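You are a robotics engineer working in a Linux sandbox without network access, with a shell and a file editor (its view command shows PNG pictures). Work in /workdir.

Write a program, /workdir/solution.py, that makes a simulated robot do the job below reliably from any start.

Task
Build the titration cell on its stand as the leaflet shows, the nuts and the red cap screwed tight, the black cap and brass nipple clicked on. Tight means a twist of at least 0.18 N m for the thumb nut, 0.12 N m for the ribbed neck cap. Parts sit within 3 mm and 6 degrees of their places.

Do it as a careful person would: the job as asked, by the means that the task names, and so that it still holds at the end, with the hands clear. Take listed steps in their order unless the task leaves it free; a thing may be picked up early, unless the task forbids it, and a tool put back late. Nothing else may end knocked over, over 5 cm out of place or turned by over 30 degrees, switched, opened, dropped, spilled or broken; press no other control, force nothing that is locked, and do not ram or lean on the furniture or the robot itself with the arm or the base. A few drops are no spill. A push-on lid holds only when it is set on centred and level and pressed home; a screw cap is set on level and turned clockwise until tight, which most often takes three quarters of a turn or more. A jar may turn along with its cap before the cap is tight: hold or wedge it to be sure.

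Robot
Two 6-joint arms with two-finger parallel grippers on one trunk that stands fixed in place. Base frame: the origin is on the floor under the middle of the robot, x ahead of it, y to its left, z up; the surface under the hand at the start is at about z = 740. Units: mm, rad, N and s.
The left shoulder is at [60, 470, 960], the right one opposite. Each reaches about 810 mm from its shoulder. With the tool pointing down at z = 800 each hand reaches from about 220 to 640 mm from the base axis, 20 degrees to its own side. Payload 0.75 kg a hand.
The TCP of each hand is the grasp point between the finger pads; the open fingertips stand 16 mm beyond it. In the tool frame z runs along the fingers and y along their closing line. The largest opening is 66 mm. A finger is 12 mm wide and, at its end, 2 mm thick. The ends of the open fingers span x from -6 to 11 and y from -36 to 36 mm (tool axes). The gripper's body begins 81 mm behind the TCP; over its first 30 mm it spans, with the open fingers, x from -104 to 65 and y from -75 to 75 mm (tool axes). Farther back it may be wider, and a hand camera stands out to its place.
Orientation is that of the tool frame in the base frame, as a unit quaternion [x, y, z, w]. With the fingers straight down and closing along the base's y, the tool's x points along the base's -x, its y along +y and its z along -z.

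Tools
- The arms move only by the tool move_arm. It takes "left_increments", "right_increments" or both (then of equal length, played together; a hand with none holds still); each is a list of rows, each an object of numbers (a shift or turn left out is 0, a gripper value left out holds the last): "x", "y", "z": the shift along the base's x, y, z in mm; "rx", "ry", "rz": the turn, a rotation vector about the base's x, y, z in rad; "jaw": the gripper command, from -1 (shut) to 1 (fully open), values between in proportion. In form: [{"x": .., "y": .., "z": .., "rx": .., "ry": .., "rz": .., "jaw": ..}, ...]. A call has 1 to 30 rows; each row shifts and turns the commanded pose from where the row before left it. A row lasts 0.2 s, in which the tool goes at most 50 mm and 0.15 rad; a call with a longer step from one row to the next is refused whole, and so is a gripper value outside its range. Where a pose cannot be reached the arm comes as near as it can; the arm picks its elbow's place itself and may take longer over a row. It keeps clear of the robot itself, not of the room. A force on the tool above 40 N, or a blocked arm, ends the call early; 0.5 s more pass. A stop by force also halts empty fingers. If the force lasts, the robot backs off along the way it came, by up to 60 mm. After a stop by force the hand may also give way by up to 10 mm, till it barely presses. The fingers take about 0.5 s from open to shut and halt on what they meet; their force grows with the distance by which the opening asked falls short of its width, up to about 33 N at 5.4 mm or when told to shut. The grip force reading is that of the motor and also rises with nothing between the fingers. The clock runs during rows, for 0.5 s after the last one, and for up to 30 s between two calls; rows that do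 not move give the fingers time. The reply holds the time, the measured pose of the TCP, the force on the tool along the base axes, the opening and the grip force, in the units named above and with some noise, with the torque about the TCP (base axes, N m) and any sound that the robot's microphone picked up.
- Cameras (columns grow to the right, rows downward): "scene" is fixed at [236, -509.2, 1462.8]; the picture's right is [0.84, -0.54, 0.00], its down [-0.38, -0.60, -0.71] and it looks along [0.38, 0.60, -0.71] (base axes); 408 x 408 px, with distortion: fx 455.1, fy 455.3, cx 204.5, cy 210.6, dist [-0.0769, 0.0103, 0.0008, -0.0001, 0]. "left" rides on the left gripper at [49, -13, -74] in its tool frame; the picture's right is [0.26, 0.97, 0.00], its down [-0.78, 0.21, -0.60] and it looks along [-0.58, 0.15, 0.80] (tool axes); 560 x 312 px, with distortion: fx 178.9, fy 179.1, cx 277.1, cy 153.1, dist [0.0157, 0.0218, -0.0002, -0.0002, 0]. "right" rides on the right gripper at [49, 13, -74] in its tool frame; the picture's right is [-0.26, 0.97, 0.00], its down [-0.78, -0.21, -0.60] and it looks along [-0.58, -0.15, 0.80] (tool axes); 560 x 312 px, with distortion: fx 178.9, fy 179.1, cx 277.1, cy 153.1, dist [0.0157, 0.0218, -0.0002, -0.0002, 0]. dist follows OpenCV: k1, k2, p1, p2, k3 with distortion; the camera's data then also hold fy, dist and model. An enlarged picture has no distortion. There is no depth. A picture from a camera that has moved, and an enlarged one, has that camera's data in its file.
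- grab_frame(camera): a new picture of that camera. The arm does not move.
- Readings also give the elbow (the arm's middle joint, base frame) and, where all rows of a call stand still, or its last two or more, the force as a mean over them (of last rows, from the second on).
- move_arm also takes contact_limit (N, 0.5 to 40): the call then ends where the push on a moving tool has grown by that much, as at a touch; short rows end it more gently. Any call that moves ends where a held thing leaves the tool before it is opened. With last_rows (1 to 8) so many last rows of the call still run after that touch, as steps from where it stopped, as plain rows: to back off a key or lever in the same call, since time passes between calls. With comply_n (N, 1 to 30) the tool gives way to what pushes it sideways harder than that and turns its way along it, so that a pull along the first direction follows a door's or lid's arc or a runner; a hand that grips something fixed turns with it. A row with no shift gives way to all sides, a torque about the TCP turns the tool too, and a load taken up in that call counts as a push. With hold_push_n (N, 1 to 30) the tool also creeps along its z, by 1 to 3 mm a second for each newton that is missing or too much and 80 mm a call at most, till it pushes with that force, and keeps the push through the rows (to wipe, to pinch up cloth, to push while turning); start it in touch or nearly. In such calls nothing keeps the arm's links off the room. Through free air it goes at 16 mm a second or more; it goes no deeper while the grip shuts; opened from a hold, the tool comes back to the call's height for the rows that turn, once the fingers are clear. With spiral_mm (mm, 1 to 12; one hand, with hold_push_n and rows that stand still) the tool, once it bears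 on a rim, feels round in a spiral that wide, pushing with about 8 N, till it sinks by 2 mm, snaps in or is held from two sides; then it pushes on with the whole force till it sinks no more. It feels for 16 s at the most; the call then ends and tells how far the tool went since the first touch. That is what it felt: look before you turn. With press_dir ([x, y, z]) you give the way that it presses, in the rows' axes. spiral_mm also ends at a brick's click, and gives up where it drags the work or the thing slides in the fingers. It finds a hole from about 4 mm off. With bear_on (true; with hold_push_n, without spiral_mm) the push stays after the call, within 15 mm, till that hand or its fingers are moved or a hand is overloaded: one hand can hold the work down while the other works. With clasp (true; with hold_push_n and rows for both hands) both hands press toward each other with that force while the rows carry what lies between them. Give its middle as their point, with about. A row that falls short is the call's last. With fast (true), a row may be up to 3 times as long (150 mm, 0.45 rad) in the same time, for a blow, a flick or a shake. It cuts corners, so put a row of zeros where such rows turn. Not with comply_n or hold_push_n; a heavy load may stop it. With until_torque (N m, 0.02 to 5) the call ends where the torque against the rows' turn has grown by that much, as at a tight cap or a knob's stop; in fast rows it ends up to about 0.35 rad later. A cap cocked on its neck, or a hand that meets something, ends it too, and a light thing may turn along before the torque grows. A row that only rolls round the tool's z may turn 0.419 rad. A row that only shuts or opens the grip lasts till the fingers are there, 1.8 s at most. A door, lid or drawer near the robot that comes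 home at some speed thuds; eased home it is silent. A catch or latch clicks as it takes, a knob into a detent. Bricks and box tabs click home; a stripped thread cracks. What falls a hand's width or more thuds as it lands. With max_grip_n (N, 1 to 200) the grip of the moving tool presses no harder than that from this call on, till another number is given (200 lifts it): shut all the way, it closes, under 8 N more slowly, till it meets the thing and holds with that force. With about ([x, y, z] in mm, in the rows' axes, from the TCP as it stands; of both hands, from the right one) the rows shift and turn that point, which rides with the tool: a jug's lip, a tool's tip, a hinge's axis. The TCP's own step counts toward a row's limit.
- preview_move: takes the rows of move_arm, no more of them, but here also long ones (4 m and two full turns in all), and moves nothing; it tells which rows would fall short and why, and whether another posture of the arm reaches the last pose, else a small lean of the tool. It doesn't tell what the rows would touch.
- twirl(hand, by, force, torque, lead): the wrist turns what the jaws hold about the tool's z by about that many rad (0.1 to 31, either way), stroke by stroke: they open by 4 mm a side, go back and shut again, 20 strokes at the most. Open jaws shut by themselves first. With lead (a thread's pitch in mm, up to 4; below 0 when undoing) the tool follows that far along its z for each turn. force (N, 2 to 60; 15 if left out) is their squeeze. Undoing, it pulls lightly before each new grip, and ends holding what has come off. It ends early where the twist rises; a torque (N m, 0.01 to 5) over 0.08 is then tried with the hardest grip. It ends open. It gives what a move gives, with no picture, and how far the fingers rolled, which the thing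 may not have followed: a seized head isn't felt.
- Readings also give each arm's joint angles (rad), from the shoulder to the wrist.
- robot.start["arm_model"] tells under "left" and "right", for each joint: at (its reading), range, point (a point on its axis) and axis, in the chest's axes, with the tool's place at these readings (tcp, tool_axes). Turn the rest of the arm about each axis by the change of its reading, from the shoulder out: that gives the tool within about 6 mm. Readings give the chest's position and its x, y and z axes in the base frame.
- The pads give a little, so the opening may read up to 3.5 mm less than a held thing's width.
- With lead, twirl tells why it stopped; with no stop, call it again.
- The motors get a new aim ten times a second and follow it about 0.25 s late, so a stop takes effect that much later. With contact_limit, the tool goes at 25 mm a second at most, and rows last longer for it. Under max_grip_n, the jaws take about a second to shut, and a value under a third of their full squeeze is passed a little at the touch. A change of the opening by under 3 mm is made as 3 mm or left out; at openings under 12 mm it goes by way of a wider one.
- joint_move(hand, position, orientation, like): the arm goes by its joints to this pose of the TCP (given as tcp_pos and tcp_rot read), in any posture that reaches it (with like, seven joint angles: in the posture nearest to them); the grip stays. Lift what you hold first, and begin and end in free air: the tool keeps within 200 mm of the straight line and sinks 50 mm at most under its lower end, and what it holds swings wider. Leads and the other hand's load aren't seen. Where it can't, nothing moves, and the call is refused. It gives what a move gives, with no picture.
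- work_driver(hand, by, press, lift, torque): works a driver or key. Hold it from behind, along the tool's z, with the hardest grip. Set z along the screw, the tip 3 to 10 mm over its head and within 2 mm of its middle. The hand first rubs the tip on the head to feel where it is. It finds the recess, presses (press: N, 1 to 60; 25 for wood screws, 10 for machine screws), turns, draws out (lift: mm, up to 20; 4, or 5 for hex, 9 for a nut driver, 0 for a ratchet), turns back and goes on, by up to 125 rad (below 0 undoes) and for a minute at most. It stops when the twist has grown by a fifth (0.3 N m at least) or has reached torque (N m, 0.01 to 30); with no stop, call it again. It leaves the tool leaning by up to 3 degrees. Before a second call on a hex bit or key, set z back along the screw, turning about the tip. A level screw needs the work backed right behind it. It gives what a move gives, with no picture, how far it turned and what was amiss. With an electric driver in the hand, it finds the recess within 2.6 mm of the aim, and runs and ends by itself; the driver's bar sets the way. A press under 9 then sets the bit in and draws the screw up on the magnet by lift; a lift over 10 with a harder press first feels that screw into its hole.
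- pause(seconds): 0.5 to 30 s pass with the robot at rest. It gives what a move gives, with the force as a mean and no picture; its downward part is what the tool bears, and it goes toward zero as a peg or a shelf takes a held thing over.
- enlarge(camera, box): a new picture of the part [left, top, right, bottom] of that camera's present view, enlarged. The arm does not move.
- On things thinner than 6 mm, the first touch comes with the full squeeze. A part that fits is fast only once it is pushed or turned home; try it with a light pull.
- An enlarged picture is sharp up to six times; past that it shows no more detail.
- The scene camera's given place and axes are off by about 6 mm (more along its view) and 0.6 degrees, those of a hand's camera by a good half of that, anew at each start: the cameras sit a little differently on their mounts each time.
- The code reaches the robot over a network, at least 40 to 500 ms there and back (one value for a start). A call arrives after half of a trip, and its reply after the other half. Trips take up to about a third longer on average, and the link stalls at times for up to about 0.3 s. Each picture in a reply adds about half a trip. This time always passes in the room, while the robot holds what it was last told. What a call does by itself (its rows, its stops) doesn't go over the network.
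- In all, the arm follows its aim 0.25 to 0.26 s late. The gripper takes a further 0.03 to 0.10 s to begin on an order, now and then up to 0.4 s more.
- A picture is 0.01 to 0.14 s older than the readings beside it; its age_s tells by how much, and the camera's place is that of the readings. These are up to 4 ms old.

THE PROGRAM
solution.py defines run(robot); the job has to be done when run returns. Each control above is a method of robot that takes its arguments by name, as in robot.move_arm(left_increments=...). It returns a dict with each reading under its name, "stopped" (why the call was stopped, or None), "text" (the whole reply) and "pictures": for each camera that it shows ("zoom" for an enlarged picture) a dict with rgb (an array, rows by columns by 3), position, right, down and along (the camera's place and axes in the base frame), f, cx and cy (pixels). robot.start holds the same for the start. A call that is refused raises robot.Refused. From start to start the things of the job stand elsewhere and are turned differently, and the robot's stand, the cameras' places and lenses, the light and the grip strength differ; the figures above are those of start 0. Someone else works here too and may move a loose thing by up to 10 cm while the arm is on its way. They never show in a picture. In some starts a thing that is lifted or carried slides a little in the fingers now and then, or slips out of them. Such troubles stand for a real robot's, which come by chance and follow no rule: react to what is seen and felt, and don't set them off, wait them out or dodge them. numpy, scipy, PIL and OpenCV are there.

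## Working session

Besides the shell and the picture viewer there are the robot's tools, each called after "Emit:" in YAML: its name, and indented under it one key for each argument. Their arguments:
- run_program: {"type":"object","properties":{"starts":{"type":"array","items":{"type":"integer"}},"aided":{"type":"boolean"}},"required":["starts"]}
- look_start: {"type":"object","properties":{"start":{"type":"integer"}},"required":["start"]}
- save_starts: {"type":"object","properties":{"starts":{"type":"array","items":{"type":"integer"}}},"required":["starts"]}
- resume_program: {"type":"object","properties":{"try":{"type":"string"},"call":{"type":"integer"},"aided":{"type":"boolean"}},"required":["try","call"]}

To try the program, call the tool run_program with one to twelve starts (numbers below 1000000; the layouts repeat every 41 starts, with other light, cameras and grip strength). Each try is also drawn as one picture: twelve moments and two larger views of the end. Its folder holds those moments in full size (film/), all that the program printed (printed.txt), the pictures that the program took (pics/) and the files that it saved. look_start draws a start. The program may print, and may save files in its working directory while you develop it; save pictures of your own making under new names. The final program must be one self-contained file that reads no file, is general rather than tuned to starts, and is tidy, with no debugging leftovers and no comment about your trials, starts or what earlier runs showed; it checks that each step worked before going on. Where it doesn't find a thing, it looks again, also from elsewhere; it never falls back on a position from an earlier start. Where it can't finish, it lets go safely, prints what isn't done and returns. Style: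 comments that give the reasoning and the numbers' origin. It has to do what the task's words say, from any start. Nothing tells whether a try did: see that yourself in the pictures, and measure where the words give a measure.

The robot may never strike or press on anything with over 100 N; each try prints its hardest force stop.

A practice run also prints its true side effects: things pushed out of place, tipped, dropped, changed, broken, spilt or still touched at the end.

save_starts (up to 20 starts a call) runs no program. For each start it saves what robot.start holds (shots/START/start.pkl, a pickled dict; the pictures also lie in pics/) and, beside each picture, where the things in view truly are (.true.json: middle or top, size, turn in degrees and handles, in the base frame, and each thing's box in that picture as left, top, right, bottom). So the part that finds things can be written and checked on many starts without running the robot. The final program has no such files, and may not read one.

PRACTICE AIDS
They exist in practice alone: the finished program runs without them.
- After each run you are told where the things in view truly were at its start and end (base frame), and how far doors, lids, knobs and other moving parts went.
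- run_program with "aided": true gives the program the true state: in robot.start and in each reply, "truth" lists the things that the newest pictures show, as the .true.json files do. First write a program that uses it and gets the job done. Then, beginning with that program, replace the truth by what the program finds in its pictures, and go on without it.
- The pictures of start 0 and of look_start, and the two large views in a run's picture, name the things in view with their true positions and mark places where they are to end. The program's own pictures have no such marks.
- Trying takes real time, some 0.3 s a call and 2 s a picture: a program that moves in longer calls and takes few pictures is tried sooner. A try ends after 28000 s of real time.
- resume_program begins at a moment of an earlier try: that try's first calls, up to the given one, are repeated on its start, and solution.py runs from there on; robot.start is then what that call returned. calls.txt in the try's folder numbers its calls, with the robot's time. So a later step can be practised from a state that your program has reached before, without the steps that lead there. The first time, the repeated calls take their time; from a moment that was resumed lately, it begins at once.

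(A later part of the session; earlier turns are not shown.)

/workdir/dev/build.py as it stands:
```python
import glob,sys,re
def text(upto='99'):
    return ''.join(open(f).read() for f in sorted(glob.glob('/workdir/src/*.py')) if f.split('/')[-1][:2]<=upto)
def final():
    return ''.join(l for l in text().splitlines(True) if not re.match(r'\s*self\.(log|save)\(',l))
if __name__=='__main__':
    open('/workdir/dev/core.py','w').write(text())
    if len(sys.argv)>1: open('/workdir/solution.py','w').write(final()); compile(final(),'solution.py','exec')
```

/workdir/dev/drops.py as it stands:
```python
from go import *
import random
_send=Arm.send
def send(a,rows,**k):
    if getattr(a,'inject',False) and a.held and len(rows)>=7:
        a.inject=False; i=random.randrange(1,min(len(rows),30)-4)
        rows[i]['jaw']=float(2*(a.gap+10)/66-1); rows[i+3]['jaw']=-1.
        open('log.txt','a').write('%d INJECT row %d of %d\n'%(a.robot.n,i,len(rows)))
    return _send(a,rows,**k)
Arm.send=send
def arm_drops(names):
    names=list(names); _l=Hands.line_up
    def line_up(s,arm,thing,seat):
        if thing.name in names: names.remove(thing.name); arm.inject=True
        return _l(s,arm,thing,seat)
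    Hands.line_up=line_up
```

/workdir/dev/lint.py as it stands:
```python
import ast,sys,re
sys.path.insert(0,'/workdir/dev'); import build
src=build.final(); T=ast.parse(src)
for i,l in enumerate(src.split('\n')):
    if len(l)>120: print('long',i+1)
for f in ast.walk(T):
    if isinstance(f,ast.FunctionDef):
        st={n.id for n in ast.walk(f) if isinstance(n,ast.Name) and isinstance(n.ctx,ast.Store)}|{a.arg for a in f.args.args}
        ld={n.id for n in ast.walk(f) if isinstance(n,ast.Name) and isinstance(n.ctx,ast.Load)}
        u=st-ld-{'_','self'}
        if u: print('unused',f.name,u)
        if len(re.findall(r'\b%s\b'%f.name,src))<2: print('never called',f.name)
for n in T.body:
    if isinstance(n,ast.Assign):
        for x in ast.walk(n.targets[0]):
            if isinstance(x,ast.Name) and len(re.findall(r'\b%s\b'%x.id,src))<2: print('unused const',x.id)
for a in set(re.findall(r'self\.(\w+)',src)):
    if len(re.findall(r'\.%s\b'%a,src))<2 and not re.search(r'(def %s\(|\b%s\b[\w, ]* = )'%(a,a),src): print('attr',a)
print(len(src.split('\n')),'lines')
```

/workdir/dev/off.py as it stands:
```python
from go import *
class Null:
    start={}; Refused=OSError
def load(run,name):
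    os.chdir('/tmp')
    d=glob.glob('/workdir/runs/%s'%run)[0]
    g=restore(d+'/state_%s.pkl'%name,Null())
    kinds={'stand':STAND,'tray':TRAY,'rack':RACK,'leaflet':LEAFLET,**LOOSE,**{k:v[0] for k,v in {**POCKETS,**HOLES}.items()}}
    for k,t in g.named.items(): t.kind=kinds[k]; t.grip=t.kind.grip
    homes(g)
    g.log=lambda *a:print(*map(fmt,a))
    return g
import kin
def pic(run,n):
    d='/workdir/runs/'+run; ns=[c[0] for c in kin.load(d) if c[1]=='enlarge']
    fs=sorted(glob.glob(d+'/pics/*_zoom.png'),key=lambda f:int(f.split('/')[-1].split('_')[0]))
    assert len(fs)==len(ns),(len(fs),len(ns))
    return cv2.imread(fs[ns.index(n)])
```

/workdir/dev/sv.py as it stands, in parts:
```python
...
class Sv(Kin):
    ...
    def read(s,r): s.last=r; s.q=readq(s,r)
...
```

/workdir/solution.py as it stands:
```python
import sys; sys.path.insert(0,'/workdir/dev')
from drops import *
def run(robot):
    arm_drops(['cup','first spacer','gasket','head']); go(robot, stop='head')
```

Emit:
run_program:
  starts: [265,266,267,268,269,270,271,272]

```text
start 265: the program ran to its end; ended at 1291 s after 599 calls; force stops 0; side effects: none; picture: runs/089_start265/film.png
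truly, at the start (base frame, mm): cell stand middle [487.0, 62.0, 813.0], turned -104.0 degrees; cell cup middle [616.0, 232.0, 777.0], turned -113.0 degrees; cell gasket middle [402.0, 228.0, 745.0], turned -64.0 degrees; cell head middle [381.0, 397.0, 754.0], turned -98.0 degrees; spacer middle [467.0, -105.0, 784.0], turned -96.0 degrees; spacer middle [462.0, -160.0, 784.0], turned -96.0 degrees; small stir bar middle [457.0, -214.0, 756.0], turned -96.0 degrees; joint sleeve middle [413.0, -99.0, 754.0], turned -96.0 degrees; joint sleeve middle [407.0, -154.0, 754.0], turned -96.0 degrees; joint sleeve middle [402.0, -209.0, 754.0], turned -96.0 degrees; septum plug middle [397.0, -264.0, 751.0], turned -96.0 degrees; generator electrode middle [598.0, -163.0, 806.0], turned -75.0 degrees; indicator electrode middle [623.0, -260.0, 810.0], turned -75.0 degrees; gas inlet middle [585.0, -115.0, 807.0], turned -75.0 degrees; bead tube middle [611.0, -211.0, 848.0], turned -75.0 degrees; vent stopper middle [451.0, -269.0, 754.0], turned -96.0 degrees
truly, at the end (base frame, mm): cell stand middle [380.0, 27.0, 813.0], turned -103.0 degrees; cell cup middle [379.0, 26.0, 817.0], turned -171.0 degrees; cell gasket middle [380.0, 26.0, 854.0], turned -91.0 degrees; cell head middle [499.0, 97.0, 751.0], turned -76.0 degrees; spacer middle [393.0, 80.0, 820.0], turned -114.0 degrees; spacer middle [368.0, -27.0, 820.0], turned -79.0 degrees; small stir bar middle [378.0, 25.0, 788.0], turned -15.0 degrees; joint sleeve middle [412.0, -100.0, 754.0], turned -96.0 degrees; joint sleeve middle [407.0, -155.0, 754.0], turned -96.0 degrees; joint sleeve middle [401.0, -209.0, 754.0], turned -96.0 degrees; septum plug middle [396.0, -264.0, 751.0], turned -96.0 degrees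; generator electrode middle [598.0, -163.0, 806.0], turned -75.0 degrees; indicator electrode middle [623.0, -260.0, 810.0], turned -75.0 degrees; gas inlet middle [585.0, -115.0, 807.0], turned -75.0 degrees; bead tube middle [611.0, -211.0, 848.0], turned -75.0 degrees; vent stopper middle [451.0, -269.0, 754.0], turned -96.0 degrees
FAILED after ['gasket'] Trouble('the head is nowhere to be seen')

start 266: the program ran to its end; ended at 525 s after 239 calls; force stops 0; side effects: none; picture: runs/089_start266/film.png
truly, at the start (base frame, mm): cell stand middle [463.0, 87.0, 813.0], turned -66.0 degrees; cell cup middle [619.0, 177.0, 777.0], turned -116.0 degrees; cell gasket middle [426.0, 238.0, 745.0], turned -90.0 degrees; cell head middle [431.0, 405.0, 754.0], turned -102.0 degrees; spacer middle [546.0, -122.0, 784.0], turned -116.0 degrees; spacer middle [522.0, -171.0, 784.0], turned -116.0 degrees; small stir bar middle [498.0, -220.0, 756.0], turned -116.0 degrees; joint sleeve middle [497.0, -97.0, 754.0], turned -116.0 degrees; joint sleeve middle [473.0, -147.0, 754.0], turned -116.0 degrees; joint sleeve middle [448.0, -196.0, 754.0], turned -116.0 degrees; septum plug middle [424.0, -245.0, 751.0], turned -116.0 degrees; generator electrode middle [659.0, -161.0, 806.0], turned -98.0 degrees; indicator electrode middle [644.0, -260.0, 810.0], turned -98.0 degrees; gas inlet middle [666.0, -111.0, 807.0], turned -98.0 degrees; bead tube middle [652.0, -210.0, 848.0], turned -98.0 degrees; vent stopper middle [473.0, -270.0, 754.0], turned -116.0 degrees
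truly, at the end (base frame, mm): cell stand middle [372.0, -8.0, 813.0], turned -59.0 degrees; cell cup middle [619.0, 177.0, 777.0], turned -116.0 degrees; cell gasket middle [426.0, 238.0, 745.0], turned -90.0 degrees; cell head middle [431.0, 405.0, 754.0], turned -102.0 degrees; spacer middle [566.0, -156.0, 756.0], turned -162.0 degrees; spacer middle [522.0, -171.0, 784.0], turned -116.0 degrees; small stir bar middle [497.0, -221.0, 756.0], turned -116.0 degrees; joint sleeve middle [497.0, -98.0, 754.0], turned -116.0 degrees; joint sleeve middle [473.0, -147.0, 754.0], turned -116.0 degrees; joint sleeve middle [448.0, -196.0, 754.0], turned -116.0 degrees; septum plug middle [424.0, -246.0, 751.0], turned -116.0 degrees; generator electrode middle [659.0, -161.0, 806.0], turned -98.0 degrees; indicator electrode middle [644.0, -260.0, 810.0], turned -98.0 degrees; gas inlet middle [666.0, -111.0, 807.0], turned -98.0 degrees; bead tube middle [652.0, -210.0, 848.0], turned -98.0 degrees; vent stopper middle [473.0, -270.0, 754.0], turned -116.0 degrees
FAILED after ['stand'] Trouble('no hand can bring the first spacer to its place')

start 267: the program ran to its end; ended at 896 s after 490 calls; force stops 0; side effects: none; picture: runs/089_start267/film.png
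truly, at the start (base frame, mm): cell stand middle [501.0, 84.0, 813.0], turned -75.0 degrees; cell cup middle [664.0, 143.0, 777.0], turned -104.0 degrees; cell gasket middle [462.0, 234.0, 745.0], turned -96.0 degrees; cell head middle [352.0, 299.0, 754.0], turned -80.0 degrees; spacer middle [524.0, -84.0, 784.0], turned -108.0 degrees; spacer middle [507.0, -137.0, 784.0], turned -108.0 degrees; small stir bar middle [490.0, -189.0, 756.0], turned -108.0 degrees; joint sleeve middle [472.0, -67.0, 754.0], turned -108.0 degrees; joint sleeve middle [455.0, -120.0, 754.0], turned -108.0 degrees; joint sleeve middle [438.0, -172.0, 754.0], turned -108.0 degrees; septum plug middle [421.0, -224.0, 751.0], turned -108.0 degrees; generator electrode middle [657.0, -49.0, 806.0], turned -89.0 degrees; indicator electrode middle [659.0, -149.0, 810.0], turned -89.0 degrees; gas inlet middle [656.0, 1.0, 807.0], turned -89.0 degrees; bead tube middle [658.0, -99.0, 848.0], turned -89.0 degrees; vent stopper middle [473.0, -241.0, 754.0], turned -108.0 degrees
truly, at the end (base frame, mm): cell stand middle [380.0, 89.0, 813.0], turned -73.0 degrees; cell cup middle [379.0, 89.0, 817.0], turned -101.0 degrees; cell gasket middle [378.0, 89.0, 854.0], turned -120.0 degrees; cell head middle [380.0, 89.0, 874.0], turned -73.0 degrees; spacer middle [364.0, 141.0, 820.0], turned -82.0 degrees; spacer middle [396.0, 37.0, 820.0], turned -111.0 degrees; small stir bar middle [378.0, 89.0, 788.0], turned 18.0 degrees; joint sleeve middle [454.0, -120.0, 754.0], turned -108.0 degrees; joint sleeve middle [436.0, -172.0, 754.0], turned -108.0 degrees; septum plug middle [419.0, -224.0, 751.0], turned -108.0 degrees; generator electrode middle [657.0, -49.0, 806.0], turned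 -89.0 degrees; indicator electrode middle [659.0, -149.0, 810.0], turned -89.0 degrees; gas inlet middle [656.0, 1.0, 807.0], turned -89.0 degrees; bead tube middle [658.0, -99.0, 848.0], turned -89.0 degrees; vent stopper middle [471.0, -242.0, 754.0], turned -108.0 degrees; thumb nut middle [490.0, 313.0, 748.0], turned -123.0 degrees
stopped after head

start 268: the program ran to its end; ended at 279 s after 131 calls; force stops 0; side effects: none; picture: runs/089_start268/film.png
truly, at the start (base frame, mm): cell stand middle [449.0, 61.0, 813.0], turned -95.0 degrees; cell cup middle [640.0, 166.0, 777.0], turned -98.0 degrees; cell gasket middle [417.0, 233.0, 745.0], turned -58.0 degrees; cell head middle [439.0, 380.0, 754.0], turned -108.0 degrees; spacer middle [499.0, -70.0, 784.0], turned -76.0 degrees; spacer middle [512.0, -123.0, 784.0], turned -76.0 degrees; small stir bar middle [525.0, -177.0, 756.0], turned -76.0 degrees; joint sleeve middle [446.0, -83.0, 754.0], turned -76.0 degrees; joint sleeve middle [459.0, -136.0, 754.0], turned -76.0 degrees; joint sleeve middle [472.0, -190.0, 754.0], turned -76.0 degrees; septum plug middle [485.0, -243.0, 751.0], turned -76.0 degrees; generator electrode middle [638.0, -58.0, 806.0], turned -74.0 degrees; indicator electrode middle [665.0, -155.0, 810.0], turned -74.0 degrees; gas inlet middle [624.0, -10.0, 807.0], turned -74.0 degrees; bead tube middle [651.0, -107.0, 848.0], turned -74.0 degrees; vent stopper middle [538.0, -230.0, 754.0], turned -76.0 degrees
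truly, at the end (base frame, mm): cell stand middle [415.0, 90.0, 813.0], turned -106.0 degrees; cell cup middle [640.0, 167.0, 777.0], turned -98.0 degrees; cell gasket middle [417.0, 233.0, 745.0], turned -58.0 degrees; cell head middle [439.0, 380.0, 754.0], turned -108.0 degrees; spacer middle [626.0, 134.0, 749.0], turned 52.0 degrees; spacer middle [512.0, -124.0, 784.0], turned -76.0 degrees; joint sleeve middle [446.0, -83.0, 754.0], turned -76.0 degrees; joint sleeve middle [459.0, -136.0, 754.0], turned -76.0 degrees; joint sleeve middle [472.0, -190.0, 754.0], turned -76.0 degrees; septum plug middle [485.0, -243.0, 751.0], turned -76.0 degrees; generator electrode middle [638.0, -58.0, 806.0], turned -74.0 degrees; indicator electrode middle [665.0, -155.0, 810.0], turned -74.0 degrees; gas inlet middle [624.0, -10.0, 807.0], turned -74.0 degrees; bead tube middle [651.0, -107.0, 848.0], turned -74.0 degrees; vent stopper middle [538.0, -230.0, 754.0], turned -76.0 degrees; thumb nut middle [604.0, 349.0, 748.0], turned -80.0 degrees
FAILED after ['stand'] Trouble('no hand can bring the first spacer to its place')

start 269: the program ran to its end; ended at 1082 s after 614 calls; force stops 0; side effects: none; picture: runs/089_start269/film.png
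truly, at the start (base frame, mm): cell stand middle [497.0, 63.0, 813.0], turned -92.0 degrees; cell cup middle [616.0, 243.0, 777.0], turned -82.0 degrees; cell gasket middle [350.0, 160.0, 745.0], turned -119.0 degrees; cell head middle [416.0, 412.0, 754.0], turned -98.0 degrees; spacer middle [446.0, -118.0, 784.0], turned -117.0 degrees; spacer middle [420.0, -167.0, 784.0], turned -117.0 degrees; small stir bar middle [395.0, -215.0, 756.0], turned -117.0 degrees; joint sleeve middle [397.0, -92.0, 754.0], turned -117.0 degrees; joint sleeve middle [371.0, -141.0, 754.0], turned -117.0 degrees; joint sleeve middle [346.0, -190.0, 754.0], turned -117.0 degrees; septum plug middle [321.0, -239.0, 751.0], turned -117.0 degrees; generator electrode middle [594.0, -171.0, 806.0], turned -79.0 degrees; indicator electrode middle [614.0, -269.0, 810.0], turned -79.0 degrees; gas inlet middle [584.0, -122.0, 807.0], turned -79.0 degrees; bead tube middle [604.0, -220.0, 848.0], turned -79.0 degrees; vent stopper middle [370.0, -264.0, 754.0], turned -117.0 degrees
truly, at the end (base frame, mm): cell stand middle [403.0, 101.0, 813.0], turned -101.0 degrees; cell cup middle [404.0, 102.0, 817.0], turned -127.0 degrees; cell gasket middle [405.0, 101.0, 854.0], turned -151.0 degrees; cell head middle [403.0, 101.0, 874.0], turned -101.0 degrees; spacer middle [414.0, 155.0, 820.0], turned 70.0 degrees; spacer middle [394.0, 47.0, 820.0], turned -140.0 degrees; small stir bar middle [404.0, 94.0, 788.0], turned 167.0 degrees; joint sleeve middle [396.0, -92.0, 754.0], turned -117.0 degrees; joint sleeve middle [371.0, -141.0, 754.0], turned -117.0 degrees; joint sleeve middle [346.0, -190.0, 754.0], turned -117.0 degrees; generator electrode middle [594.0, -171.0, 806.0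], turned -79.0 degrees; indicator electrode middle [614.0, -269.0, 810.0], turned -79.0 degrees; bead tube middle [604.0, -220.0, 848.0], turned -79.0 degrees; vent stopper middle [369.0, -264.0, 754.0], turned -117.0 degrees; thumb nut middle [509.0, 355.0, 748.0], turned -69.0 degrees; thumb nut middle [566.0, 336.0, 748.0], turned -95.0 degrees
stopped after head

start 270: the program ran to its end; ended at 399 s after 181 calls; force stops 0; side effects: none; picture: runs/089_start270/film.png
truly, at the start (base frame, mm): cell stand middle [513.0, 61.0, 813.0], turned -107.0 degrees; cell cup middle [633.0, 229.0, 777.0], turned -65.0 degrees; cell gasket middle [429.0, 251.0, 745.0], turned -96.0 degrees; cell head middle [453.0, 398.0, 754.0], turned -93.0 degrees; spacer middle [496.0, -119.0, 784.0], turned -113.0 degrees; spacer middle [475.0, -169.0, 784.0], turned -113.0 degrees; small stir bar middle [453.0, -220.0, 756.0], turned -113.0 degrees; joint sleeve middle [445.0, -97.0, 754.0], turned -113.0 degrees; joint sleeve middle [424.0, -148.0, 754.0], turned -113.0 degrees; joint sleeve middle [403.0, -199.0, 754.0], turned -113.0 degrees; septum plug middle [381.0, -250.0, 751.0], turned -113.0 degrees; generator electrode middle [629.0, -140.0, 806.0], turned -111.0 degrees; indicator electrode middle [592.0, -233.0, 810.0], turned -111.0 degrees; gas inlet middle [647.0, -93.0, 807.0], turned -111.0 degrees; bead tube middle [610.0, -186.0, 848.0], turned -111.0 degrees; vent stopper middle [432.0, -271.0, 754.0], turned -113.0 degrees
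truly, at the end (base frame, mm): cell stand middle [415.0, 92.0, 813.0], turned -105.0 degrees; cell cup middle [633.0, 229.0, 777.0], turned -65.0 degrees; cell gasket middle [429.0, 251.0, 745.0], turned -96.0 degrees; cell head middle [453.0, 398.0, 754.0], turned -93.0 degrees; spacer middle [668.0, 23.0, 749.0], turned 160.0 degrees; spacer middle [474.0, -168.0, 784.0], turned -112.0 degrees; small stir bar middle [453.0, -219.0, 756.0], turned -112.0 degrees; joint sleeve middle [444.0, -97.0, 754.0], turned -112.0 degrees; joint sleeve middle [423.0, -147.0, 754.0], turned -112.0 degrees; joint sleeve middle [402.0, -198.0, 754.0], turned -112.0 degrees; septum plug middle [381.0, -249.0, 751.0], turned -112.0 degrees; generator electrode middle [629.0, -140.0, 806.0], turned -111.0 degrees; indicator electrode middle [592.0, -233.0, 810.0], turned -111.0 degrees; gas inlet middle [647.0, -93.0, 807.0], turned -111.0 degrees; bead tube middle [610.0, -186.0, 848.0], turned -111.0 degrees; vent stopper middle [432.0, -270.0, 754.0], turned -112.0 degrees
FAILED after ['stand'] Trouble('no hand can bring the first spacer to its place')

start 271: the program ran to its end; ended at 1359 s after 631 calls; force stops 0; side effects: none; picture: runs/089_start271/film.png
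truly, at the start (base frame, mm): cell stand middle [470.0, 53.0, 813.0], turned -97.0 degrees; cell cup middle [654.0, 246.0, 777.0], turned -102.0 degrees; cell gasket middle [432.0, 248.0, 745.0], turned -79.0 degrees; cell head middle [478.0, 388.0, 754.0], turned -74.0 degrees; spacer middle [524.0, -105.0, 784.0], turned -91.0 degrees; spacer middle [523.0, -160.0, 784.0], turned -91.0 degrees; small stir bar middle [522.0, -215.0, 756.0], turned -91.0 degrees; joint sleeve middle [469.0, -103.0, 754.0], turned -91.0 degrees; joint sleeve middle [468.0, -158.0, 754.0], turned -91.0 degrees; joint sleeve middle [467.0, -213.0, 754.0], turned -91.0 degrees; septum plug middle [466.0, -268.0, 751.0], turned -91.0 degrees; generator electrode middle [650.0, -8.0, 806.0], turned -97.0 degrees; indicator electrode middle [638.0, -107.0, 810.0], turned -97.0 degrees; gas inlet middle [656.0, 42.0, 807.0], turned -97.0 degrees; bead tube middle [644.0, -58.0, 848.0], turned -97.0 degrees; vent stopper middle [521.0, -270.0, 754.0], turned -91.0 degrees
truly, at the end (base frame, mm): cell stand middle [382.0, 31.0, 813.0], turned -95.0 degrees; cell cup middle [382.0, 31.0, 817.0], turned 174.0 degrees; cell gasket middle [382.0, 32.0, 854.0], turned 6.0 degrees; cell head middle [381.0, 32.0, 873.0], turned -95.0 degrees; spacer middle [387.0, 86.0, 820.0], turned -119.0 degrees; spacer middle [377.0, -23.0, 820.0], turned -71.0 degrees; joint sleeve middle [468.0, -105.0, 754.0], turned -91.0 degrees; joint sleeve middle [467.0, -160.0, 754.0], turned -91.0 degrees; joint sleeve middle [466.0, -215.0, 754.0], turned -91.0 degrees; septum plug middle [465.0, -270.0, 751.0], turned -91.0 degrees; generator electrode middle [650.0, -8.0, 806.0], turned -97.0 degrees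; indicator electrode middle [638.0, -107.0, 810.0], turned -97.0 degrees; gas inlet middle [656.0, 42.0, 807.0], turned -97.0 degrees; bead tube middle [644.0, -58.0, 848.0], turned -97.0 degrees; vent stopper middle [520.0, -271.0, 754.0], turned -91.0 degrees; thumb nut middle [550.0, 251.0, 748.0], turned -95.0 degrees
stopped after head

start 272: the program ran to its end; ended at 990 s after 487 calls; force stops 0; side effects: none; picture: runs/089_start272/film.png
truly, at the start (base frame, mm): cell stand middle [520.0, 58.0, 813.0], turned -81.0 degrees; cell cup middle [654.0, 202.0, 777.0], turned -107.0 degrees; cell gasket middle [414.0, 209.0, 745.0], turned -98.0 degrees; cell head middle [437.0, 407.0, 754.0], turned -109.0 degrees; spacer middle [513.0, -91.0, 784.0], turned -77.0 degrees; spacer middle [525.0, -145.0, 784.0], turned -77.0 degrees; small stir bar middle [537.0, -198.0, 756.0], turned -77.0 degrees; joint sleeve middle [459.0, -103.0, 754.0], turned -77.0 degrees; joint sleeve middle [471.0, -157.0, 754.0], turned -77.0 degrees; joint sleeve middle [483.0, -210.0, 754.0], turned -77.0 degrees; septum plug middle [495.0, -264.0, 751.0], turned -77.0 degrees; generator electrode middle [639.0, -163.0, 806.0], turned -81.0 degrees; indicator electrode middle [655.0, -262.0, 810.0], turned -81.0 degrees; gas inlet middle [631.0, -113.0, 807.0], turned -81.0 degrees; bead tube middle [647.0, -212.0, 848.0], turned -81.0 degrees; vent stopper middle [549.0, -252.0, 754.0], turned -77.0 degrees
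truly, at the end (base frame, mm): cell stand middle [357.0, 23.0, 813.0], turned -78.0 degrees; cell cup middle [357.0, 22.0, 817.0], turned -104.0 degrees; cell gasket middle [358.0, 21.0, 854.0], turned -113.0 degrees; cell head middle [357.0, 22.0, 873.0], turned -78.0 degrees; spacer middle [345.0, 76.0, 820.0], turned -154.0 degrees; spacer middle [369.0, -31.0, 820.0], turned -57.0 degrees; small stir bar middle [358.0, 20.0, 788.0], turned -168.0 degrees; joint sleeve middle [459.0, -103.0, 754.0], turned -77.0 degrees; joint sleeve middle [470.0, -157.0, 754.0], turned -78.0 degrees; joint sleeve middle [482.0, -211.0, 754.0], turned -78.0 degrees; septum plug middle [494.0, -265.0, 751.0], turned -78.0 degrees; generator electrode middle [639.0, -163.0, 806.0], turned -81.0 degrees; indicator electrode middle [655.0, -262.0, 810.0], turned -81.0 degrees; gas inlet middle [631.0, -113.0, 807.0], turned -81.0 degrees; bead tube middle [647.0, -212.0, 848.0], turned -81.0 degrees; vent stopper middle [547.0, -253.0, 754.0], turned -78.0 degrees
stopped after head
```

```bash
cd /workdir; python3 - <<'E'
import glob,re,collections
n=collections.Counter(); runs=0; per=[]
for f in sorted(glob.glob('runs/0[5-8]*/log.txt')):
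    t=open(f).read()
    if 'INJECT' in t or 'SAVED survey' not in t: continue
    runs+='SAVED stopper' in t
    l=re.findall(r'LOST (.*?) it slipped',t)
    for x in l: n[x]+=1
    if 'SAVED stopper' in t: per.append(len(l))
print(runs,n.most_common(),collections.Counter(per))
E
for s in 266 268 270; do echo == $s; grep -E "plan first sp|grasped first sp|LOST|find first sp|INJECT" runs/089_start$s/log.txt | cut -c1-130 | awk '{k=$2 $3 $4 $5 $6 $7; if(k!=p) print; p=k}' | tail -14; done;  for s in 265 267 269 271 272; do echo == $s; grep -E "plan first sp|LOST" runs/089_start$s/log.txt | cut -c1-130; done
```

```text
87 [('gasket', 8), ('cup', 3), ('head', 2), ('septum', 1)] Counter({0: 79, 1: 7, 2: 1})
== 266
169 find first spacer 0.30 [348.4  78.6 819.3]
173 find first spacer 0.41 [299.4  55.4 788.9]
181 find first spacer 0.63 [283.   44.2 788.9]
183 plan first spacer (4, 'left', 70)
186 LOST first spacer it is not where it was
190 find first spacer 0.00 None
195 find first spacer 0.46 [285.5  45.  788.9]
207 find first spacer 0.61 [284.5  45.9 788.9]
209 plan first spacer (4, 'left', 70)
212 LOST first spacer it is not where it was
216 find first spacer 0.00 None
221 find first spacer 0.36 [353.1  88.5 788.9]
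236 find first spacer 0.57 [ 548.5 -114.6  759. ]
238 plan first spacer
== 268
92 plan first spacer (10, 'left', 35)
101 grasped first spacer 16.70 17.80 [ 0.5  0.1 -1.9] [ 2.9 -2.9  5.2]
102 plan first spacer (11, 'left', 35)
102 INJECT row 6 of 14
103 LOST first spacer it slipped out of the left hand
114 find first spacer 0.00 None
116 find first spacer 0.29 [477.2 140.9 789. ]
118 find first spacer 0.29 [432.6 163.7 789. ]
124 find first spacer 0.30 [305.7  58.9 789. ]
128 find first spacer 0.62 [588.2 162.2 749. ]
130 plan first spacer
== 270
96 plan first spacer (5, 'left', 46)
105 grasped first spacer 16.90 17.80 [-0.1  0.6 -1.6] [-1.1  1.6  1.9]
106 plan first spacer (11, 'left', 46)
106 INJECT row 7 of 16
107 LOST first spacer it slipped out of the left hand
118 find first spacer 0.00 None
120 find first spacer 0.29 [419.9 223.4 740. ]
124 find first spacer 0.30 [584.3 338.6 749. ]
128 find first spacer 0.35 [376.4 189.4 788.9]
137 find first spacer 0.54 [676.4  65.4 749. ]
180 plan first spacer
== 265
92 plan first spacer (10, 'right', 35)
104 plan first spacer (12, 'right', 35)
105 LOST first spacer it slipped out of the right hand
132 plan first spacer (-6, 'right', 118) (4, 'right', 62)
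157 plan first spacer (4, 'right', 62)
169 plan first spacer (11, 'right', 62)
250 LOST cup it slipped out of the left hand
328 LOST stir bar the left arm has no free way
408 LOST gasket it slipped out of the left hand
461 LOST head it slipped out of the left hand
== 267
96 plan first spacer (9, 'right', 41)
108 plan first spacer (11, 'right', 41)
109 LOST first spacer it slipped out of the right hand
146 plan first spacer (0, 'left', 134) (5, 'left', 90)
175 plan first spacer (5, 'left', 90)
187 plan first spacer (11, 'left', 90)
274 LOST cup it slipped out of the left hand
387 LOST gasket it slipped out of the left hand
450 LOST head it slipped out of the left hand
== 269
122 plan first spacer (10, 'left', 41)
133 plan first spacer (11, 'left', 41)
134 LOST first spacer it slipped out of the left hand
210 plan first spacer (6, 'right', 100) (5, 'left', 90)
234 plan first spacer (5, 'left', 90)
245 plan first spacer (11, 'left', 90)
329 LOST cup it slipped out of the left hand
450 LOST gasket it slipped out of the left hand
509 LOST gasket it is not where it was
563 LOST head it slipped out of the left hand
== 271
93 plan first spacer (10, 'right', 35)
105 plan first spacer (12, 'right', 35)
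106 LOST first spacer it slipped out of the right hand
201 plan first spacer (-1, 'left', 134) (5, 'left', 90)
227 plan first spacer (5, 'left', 90)
239 plan first spacer (11, 'left', 90)
318 LOST cup it slipped out of the left hand
373 LOST cup the fingers missed it
483 LOST gasket it slipped out of the left hand
519 LOST gasket it slipped out of the left hand
571 LOST head it slipped out of the left hand
== 272
95 plan first spacer (11, 'right', 28)
107 plan first spacer (12, 'right', 28)
108 LOST first spacer it slipped out of the right hand
130 plan first spacer (5, 'left', 123) (5, 'left', 90)
157 plan first spacer (5, 'left', 90)
169 plan first spacer (11, 'left', 90)
247 LOST cup it slipped out of the left hand
364 LOST gasket it slipped out of the left hand
426 LOST head it slipped out of the left hand
```

```bash
cd /workdir; cat dev/pitch.py; ls dev; grep -hE "SEATED bar" runs/0[6-8]*/log.txt | wc -l; sed -n '/SAVED cup/,/SAVED stir_bar call/p' runs/089_start269/log.txt | cut -c1-140 | tail -48
```

```text
from off import *
import glob,re,numpy as np,kin,sys
for d in sorted(x for a in sys.argv[1:] for x in glob.glob('/workdir/runs/%s_*'%a)):
    T=open(d+'/log.txt').read(); L={c[0]:c for c in kin.load(d)}
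    G=re.findall(r'(\d+) grasped stir bar (.*)',T); A=re.findall(r'(\d+) bar at (.*)',T); S=re.findall(r'SEATED bar (.*)',T)
    if not A or not S: continue
    g=load(d.split('/')[-1],'stir_bar')
    n=int(A[-1][0]); ng=int(G[-1][0])
    side=[k for k in L[n][2] if 'increments' in k][0].split('_')[0]; arm=getattr(g,side); arm.errors[18:]=0
    def R(k): return arm.pose(np.delete(L[k][3][side+'_joint angles'],2))[1]
    def pitch(k0,k):
        R0=R(k0); u=np.cross(R0[:,1],[0,0,1]); return np.degrees(np.arcsin((R(k)@R0.T@u)[2]))
    print(d.split('/')[-1],side,'pitch %.2f %.2f %.2f'%(pitch(ng,n),pitch(ng,n+1),pitch(ng-1,n+1)),'roll %.2f'%np.degrees(R(n)[2,1]),'|',G[-1][1],'|',S[-1])
__pycache__
aid.py
att.py
attic
bardrop.py
bp.py
build.py
calib.py
core.py
ctx.sh
dims.py
dropplot.py
drops.py
fitdims.py
fits.py
go.py
grid.py
harness.py
held.py
hyst.py
kin.py
land.py
land2.py
lint.py
live.py
loose.py
margins.py
mont.py
off.py
offl.py
parts.py
pitch.py
poke0.py
pour.py
pv.py
rec.py
refit.py
rel.py
seatstat.py
slides.py
sm.py
sm.sh
standtrack.py
stub.py
sub.py
sur.py
sv.py
tries.py
vis.py
140
371    lower 0.6 1.7 [ 0.1 -0.3  1.1] [ 1.1 -0.3  0.9]
372    lower -1.4 0.2 [ 0.1 -0.1  1.5] [-0.7  1.3  2.5]
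373    lower -3.4 0.1 [ 0.3 -0.   3.5] [-0.9  3.6  4.6]
374    lower -5.4 0.0 [ 0.6 -0.   5.4] [0.3 0.7 9.2]
377.1043 right cup 0.72 0.65 [307 333] d [ 1.   1.  -0.2] [ 0.3 -0.3 -0. ] 0.54s
378.1044 left cup 0.59 0.57 [351 409] d [-0.4 -1.3  0.2] [0.  0.2 0. ] 0.30s
378 SEATED cup [-0.2  0.5  0.2] 0.36
378 SAVED cup call 378
378 plan stir bar (0, 'right', 57) (2, 'left', 90)
382.1045 right stir bar 0.71 [59] d [ 0.4 -0.2  0.5] [-0.3  0.   0.3] 0.18s
384.1046 right stir bar 0.70 [64] d [-0.1  0.2 -0.3] [-0.2  0.  -0.1] 0.17s
385    sink 12.0 [-0.5  0.1 -0. ] [-4.  -0.8  3. ]
386    sink 7.0 [ 0.3 -0.3 -0.2] [-4.3 -1.   3.5]
387    sink 3.0 [-0.1  0.1  0.2] [-4.2 -1.9  2.1]
390 grasped stir bar 7.40 8.90 [-0.2 -0.4 -0.9] [1.7 0.2 1.1]
391 lifted 7.40 [ 4.2  1.2 -3.5]
395.1047 right stir bar 0.63 [42] d [-0.1  0.8 -1.5] [-0.1 -0.   0.2] 0.18s
396    sink 10.0 [-0.7  0.7  1.2] [1.  2.7 1.3]
397    sink 6.5 [-0.3 -0.3 -0.8] [-2.7 -8.4  1.8]
398    sink 3.5 [0.2 0.5 0.3] [0.7 3.6 1. ]
399    lower 5.5 6.2 [ 0.3 -0.1  0.8] [-1.6 -3.9  0.9]
400    lower 3.5 4.5 [ 0.  -0.7  1. ] [-1.6 -4.6  2.2]
401    lower 1.5 1.9 [0.3 0.5 0.5] [-0.9 -1.3  0.9]
402    lower -0.5 1.7 [0.3 0.5 2.2] [-1.4 -6.3  3.6]
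403    lower -2.5 1.7 [0.4 0.6 4.2] [-1.3 -5.1  8.4]
407.1048 right stir bar 0.69 [108] d [-0.5 -0.3  0.5] [-0.   0.   0.7] 0.22s
407 plan stir bar (2, 'left', 90)
411.1049 left stir bar 0.65 [97] d [ 1.3 -0.1  0.2] [-0.1 -0.   0.1] 0.13s
413.1050 left stir bar 0.66 [99] d [-0.2 -0.1  0.1] [-0.  -0.   0.1] 0.09s
414    sink 12.0 [0.9 0.8 0.3] [ 0.7 -2.   2.2]
415    sink 7.0 [-0.1 -0.1  0.4] [-3.4  6.8  1.6]
416    sink 3.0 [ 0.5 -1.8  2.3] [-0.2  3.3  1.6]
418 grasped stir bar 7.10 8.90 [-0.5  0.3  0.2] [-3.   6.   1.1]
419 lifted 7.10 [ 2.6 -6.4 -2.3]
419 plan stir bar (9, 'left', 90)
424.1051 right cup 0.73 0.69 [266 105] d [ 0.1 -1.  -0.5] [-0.  0.  0.] 0.29s
424.1052 right stir bar 0.52 [36] d [-0.1  0.3 -0.8] [-0.4  0.1  0.3] 0.16s
425.1053 left cup 0.58 0.58 [195 224] d [-0.3  0.2 -0. ] [0.1 0.1 0. ] 0.24s
425.1054 left stir bar 0.60 [33] d [-0.2 -0.8  0.4] [ 0.2 -0.   0.1] 0.06s
426    sink 36.0 [ 0.1  0.7 -0.6] [ 0.6 -1.   1.5]
427    sink 20.0 [ 0.2  0.1 -0.4] [ 2.3 -1.5  1.3]
428    sink 10.0 [-0.9 -0.4  0.7] [ 1.6 -0.9  1.5]
429    sink 4.0 [-0.7 -0.2 -0.7] [ 2.1 -0.5  1.9]
430    sink 0.0 [ 0.2 -0.8 -0.7] [-4.7  4.   1. ]
430 bar at [ 0.7 -0.4 42.8] [-4.7  4.   1. ]
436.1055 left stir bar 0.68 0.62 [ 73 622] d [-0.6 -8.   0. ] [-0.1  0.  -4.8] 0.45s
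436 SEATED bar True [ 7.7  1.5 -0. ] 4.84
436 SAVED stir_bar call 436
```

```bash
cd /workdir/dev; cat pour.py bardrop.py | cut -c1-200; python3 - <<'E'
import glob,re,numpy as np
R=[]
for f in sorted(glob.glob('/workdir/runs/0[6-8]*/log.txt')):
    t=open(f).read()
    m=re.findall(r'SEATED bar (\w+) \[(.*?)\] (\S+)',t)
    if m and 'bar at' in t:
        o=[float(x) for x in m[-1][1].split()]; R.append((f.split('/')[-2],m[-1][0],o[0],o[1],float(m[-1][2])))
a=np.array([r[2:] for r in R]); d=np.hypot(a[:,0],a[:,1])
print(len(R),'>3mm',(d>3).sum(),'>6deg',(abs(a[:,2])>6).sum(), np.histogram(d,[0,1,2,3,4,5,7,10,30])[0])
for r,x in zip(R,d):
    if x>2.6 or abs(r[4])>5: print(r)
E
```

```text
from go import *
def force_pour(n=1):
    """Makes the first n looks into the cup after a drop report the bar 5 mm off."""
    old,look=Job.drop_in,Job.lies_in; left=[n]; fresh=[False]
    def drop_in(s,*a):
        old(s,*a); left[0]-=1; fresh[0]=True
    def lies_in(s,bar,seat):
        ok=look(s,bar,seat)
        s.log('true offset' if fresh[0] else 'after pour',ok,bar.point(0,0,12.5)-seat.pose()[0])
        if fresh[0] and left[0]>=0: bar.p=bar.p+[6,0,0]
        fresh[0]=False
        return ok
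    Job.drop_in,Job.lies_in=drop_in,lies_in
from go import *
def cycles(robot,variants,count):
    g=Rig(Log(robot)); g.flaws=[]
    g.survey(); bar=g.named['stir bar']; kind=bar.kind
    g.persist(bar,None,lambda: g.put_down(bar) or True)
    place=bar.point(0,0,12.5); g.log('place',place); out=open('drops.txt','w')
    todo=itertools.cycle(variants); R=rz(bearing(bar.pose()[1][:,2]))@ry(np.pi/2)
    for i in range(count):
        def cycle():
            v=next(todo)
            seats=on_bench(kind,place,R,True)+on_bench(kind,place,rz(np.pi)@R,True)
            way=g.fetch(bar,seats); arm,seat=way.arm,way.seat
            spin=g.setting(arm,bar,seat,inverse((bar.p,bar.R)))[1]
            goal=g.hand_for(bar,seat,spin,v.get('h',36))
            if v.get('tilt'):
                c=goal[0]+goal[1]@[3.5,0,8]; W=turn(goal[1][:,1]*v['tilt']*DEG); goal=(c+W@(goal[0]-c),W@goal[1])
            g.go(arm,arm.solve(*raised(goal,20))); g.sink(arm,goal,(12,4,0),9)
            if v.get('light'):
                arm.send([{'jaw':-1.},{},{}],max_grip_n=v['light'])
            gap=arm.gap; p0=bar.point(0,0,12.5); R0=bar.pose()[1]; ax=unit(R0[:,2]*[1,1,0]); tx=arm.pose()[1][:,0]
            pitch=np.arcsin(R0[2,2]*np.sign(ax@tx))/DEG; ax=ax*np.sign(ax@tx)
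            arm.held,arm.shut=0.,False
            arm.send([{'jaw':float(2*v.get('open',12.9)/66-1)},{}],**({'max_grip_n':200} if v.get('light') and not v.get('slow') else {}))
            if v.get('slow'): arm.send([{}],max_grip_n=200)
            Rl=rz(bearing(R0[:,2]))@ry(np.pi/2); q=np.r_[p0[:2],TABLE+4.45]
            bar.put(None,q-Rl[:,2]*12.5,Rl,[3,3,0.3,0.02,0.02,0.1])
            arm.jaw(30)
            view=arm.camera.shoot(q[None],35)
            guesses=[(None,q+d*ax-(rz(a)@Rl)[:,2]*12.5,rz(a)@Rl) for d in (0,-4,4,-8,8,-12,12,-18,18) for a in (0,.25,-.25)]
            ok=g.try_out(view,bar,guesses,[3,3,0.3,0.02,0.02,0.15])
            d=bar.point(0,0,12.5)-q
            print(v['name'],round(pitch,1),int(bool(ok)),gap,round(d@ax,1),round(d@np.cross(EZ,ax),1),round(np.arcsin(bar.pose()[1][:,2]@np.cross(EZ,ax))/DEG,1),round(lean(-arm.pose()[1])/DEG),g.robot
            if not ok: raise Hitch('lost')
            return True
        try: g.persist(bar,None,cycle)
        except Trouble as e: print(e); break
73 >3mm 5 >6deg 1 [31 32  5  1  1  0  2  1]
('072_start183', 'True', 4.7, -0.3, -0.57)
('076_start25', 'True', -3.8, 13.6, 18.21)
('079_start210', 'True', -9.6, 0.2, -4.85)
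('079_start220', 'True', 2.7, 0.1, -0.07)
('082_start252', 'True', 3.0, -0.4, -0.19)
('089_start269', 'True', 7.7, 1.5, 4.84)
```

```bash
cd /workdir; python3 dev/build.py x; python3 dev/lint.py; wc -l solution.py; diff -r /tmp/src_before_foot src | grep -E "^[<>]" | grep "^>" | cut -c1-170; sed -n 1,60p solution.py
```

```text
2272 lines
2271 solution.py
>     that line.  end: 1 if they can only come from its top, -1 if from its bottom or side.
>     def __init__(self, band, width, at=(0, 0), wall=0.0, end=0):
>         self.band, self.width, self.at, self.wall, self.end = band, width, at, wall, end
>         if self.end * cos < -0.05 or (self.wall and abs(cos) < 0.6):
>             return []      # the rest of the thing is in a finger's way
>     bold: how strong its edges are against those of most things.  spare: a grip
>     for when it has fallen so that no hand gets to the first one.
>     def __init__(self, solids, grip=None, colour=None, patch=None, keyed=False, bold=1.0, spare=None):
>         self.grips = [grip, spare] if spare else [grip]
>            Grip((62, 74.6), 3.5, wall=32, end=1), bold=0.85, spare=Grip((0, 14), 52, end=-1))
>     """A thing of the job. Its home is the pocket or hole that it comes from, if any;
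>     its grip is the one by which it was last taken."""
>         self.name, self.kind, self.home, self.grip = name, kind, home, kind.grip
> 
>     def hold(self):
>         """The arm that holds it, the grip, and the hand's pose in the thing's axes."""
>         return self.parent, self.grip, inverse((self.p, self.R))
>             # With a free slant, the outline of a small, colourless thing would fit nearly anywhere.
>             tries += [(blob, kind.leans(), True) for blob in blobs[:3] if kind.colour or kind.radius > 30]
>     """How far the fingers travel along their own line, in and out, at a ring or a wide thing
>     that does not stand level. Moving straight up or down, one would catch its upper half."""
>     return 25 if (grip.wall or grip.width > 40) and abs(R[2, 2]) < 0.94 else 0
> Way = collections.namedtuple("Way", "ease arm grip hand seat")
> NO_WAY = Way(-25.0, None, None, None, None)
>             # What lies or leans is taken across its axis; a wide thing also from aslant, by 0.6 rad.
>                                       (0, 0.6, -0.6) if thing.kind.radius > 30 else (0,))
>     def setting(self, thing, seat, hold=None):
>         """The ease of the best turn of a thing in its seat, and that turn, for an
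>         arm, a grip and a hand's pose: those given, or those that now hold it."""
>         arm, grip, hand = hold or thing.hold()
>         return max((self.ease(room, pose, grip.width + seat.play, seat.entry + 25) - 0.5 * abs(swung),
>             holds = [(6.0, *thing.hold())]
>             holds = [(ease - (8 if kind.radius > 30 else 2) * tilt, arm, grip, hand)
>                      for arm, grip, tilt in itertools.product(self.arms, kind.grips, self.TILTS) for ease, hand in
>                      self.grasps(arm, thing, grip, tilt, 30 - kind.foot)[:None if kind.keyed else 4]]
>         for (ease, *hold), seat in itertools.product(sorted(holds, key=lambda hold: -hold[0]), seats):
>                 way = Way(ease + self.setting(thing, seat, hold)[0], *hold, seat)
>                     spin = self.setting(thing, first.seat, (first.arm, first.grip, first.hand))[1]
>         arm, grip, kind = way.arm, way.grip, thing.kind
>         self.grasp(arm, thing, grip, way.hand)
>         thing.grip = grip
>         local = np.r_[grip.at, grip.band[0] + 4]
>         held[1] = np.sign(held[1]) * grip.wall
>         spin = self.setting(thing, seat)[1]
>         arm.jaw(thing.grip.width + seat.play)
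>         if run_out := overhang(thing.grip, seat.R):
>         self.rise(arm, min(thing.kind.top - thing.grip.band[0] + 20, 40))
>         spin = self.setting(thing, seat)[1]
>         if abs(arm.gap - thing.grip.width) > 3:
>         wide, tight = thing.grip.width + 12, False
>                 ways.append((min(ease, there) - 2 * tilt, arm, hand))
>         _, arm, hand = max(ways, key=lambda way: way[0])
>         arm.jaw(bar.grip.width + over.play)
"""Builds the titration cell on its stand.

The parts fit with about 1 mm of play, while the arms' readings are off by
several mm and degrees. So nothing is done blind: outlines of the known parts
are fitted to enlarged pictures, and one filter learns from all fits where the
things are and how the arms and cameras err.

The bench is surveyed with the hand cameras, and the stand is drawn to where an
upright hand reaches its threads. Then each part, in the leaflet's order, is
taken, measured over its seat by both hands' cameras, lowered by feel and
looked at again. Threads are turned to a measured torque, and catches are
pressed until they are heard to snap. Whatever goes otherwise is a Hitch: the
part is sought anew and its step is done again.
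"""
import collections
import contextlib
import itertools

import cv2
import numpy as np
from scipy.spatial import ConvexHull
from scipy.spatial.transform import Rotation

EY, EZ = np.eye(3)[1:]
DEG = np.pi / 180


class Trouble(Exception):
    """The job cannot go on; the text says why."""


class Hitch(Trouble):
    """Something went otherwise than planned, which calls for a new look and a new try."""


# ----------------------------------------------------------------------------
# Geometry. Lengths are in mm and angles in rad; a pose is a pair (p, R).
# ----------------------------------------------------------------------------

def norm(v):
    return np.linalg.norm(v, axis=-1)


def unit(v):
    v = np.asarray(v, float)
    return v / np.maximum(norm(v), 1e-12)[..., None]


def wrap(angle):
    return (angle + np.pi) % (2 * np.pi) - np.pi


def turn(w):
    """The rotation matrix of a rotation vector."""
    return cv2.Rodrigues(np.asarray(w, float))[0]


def rotvec(R):
    return Rotation.from_matrix(R).as_rotvec()
```

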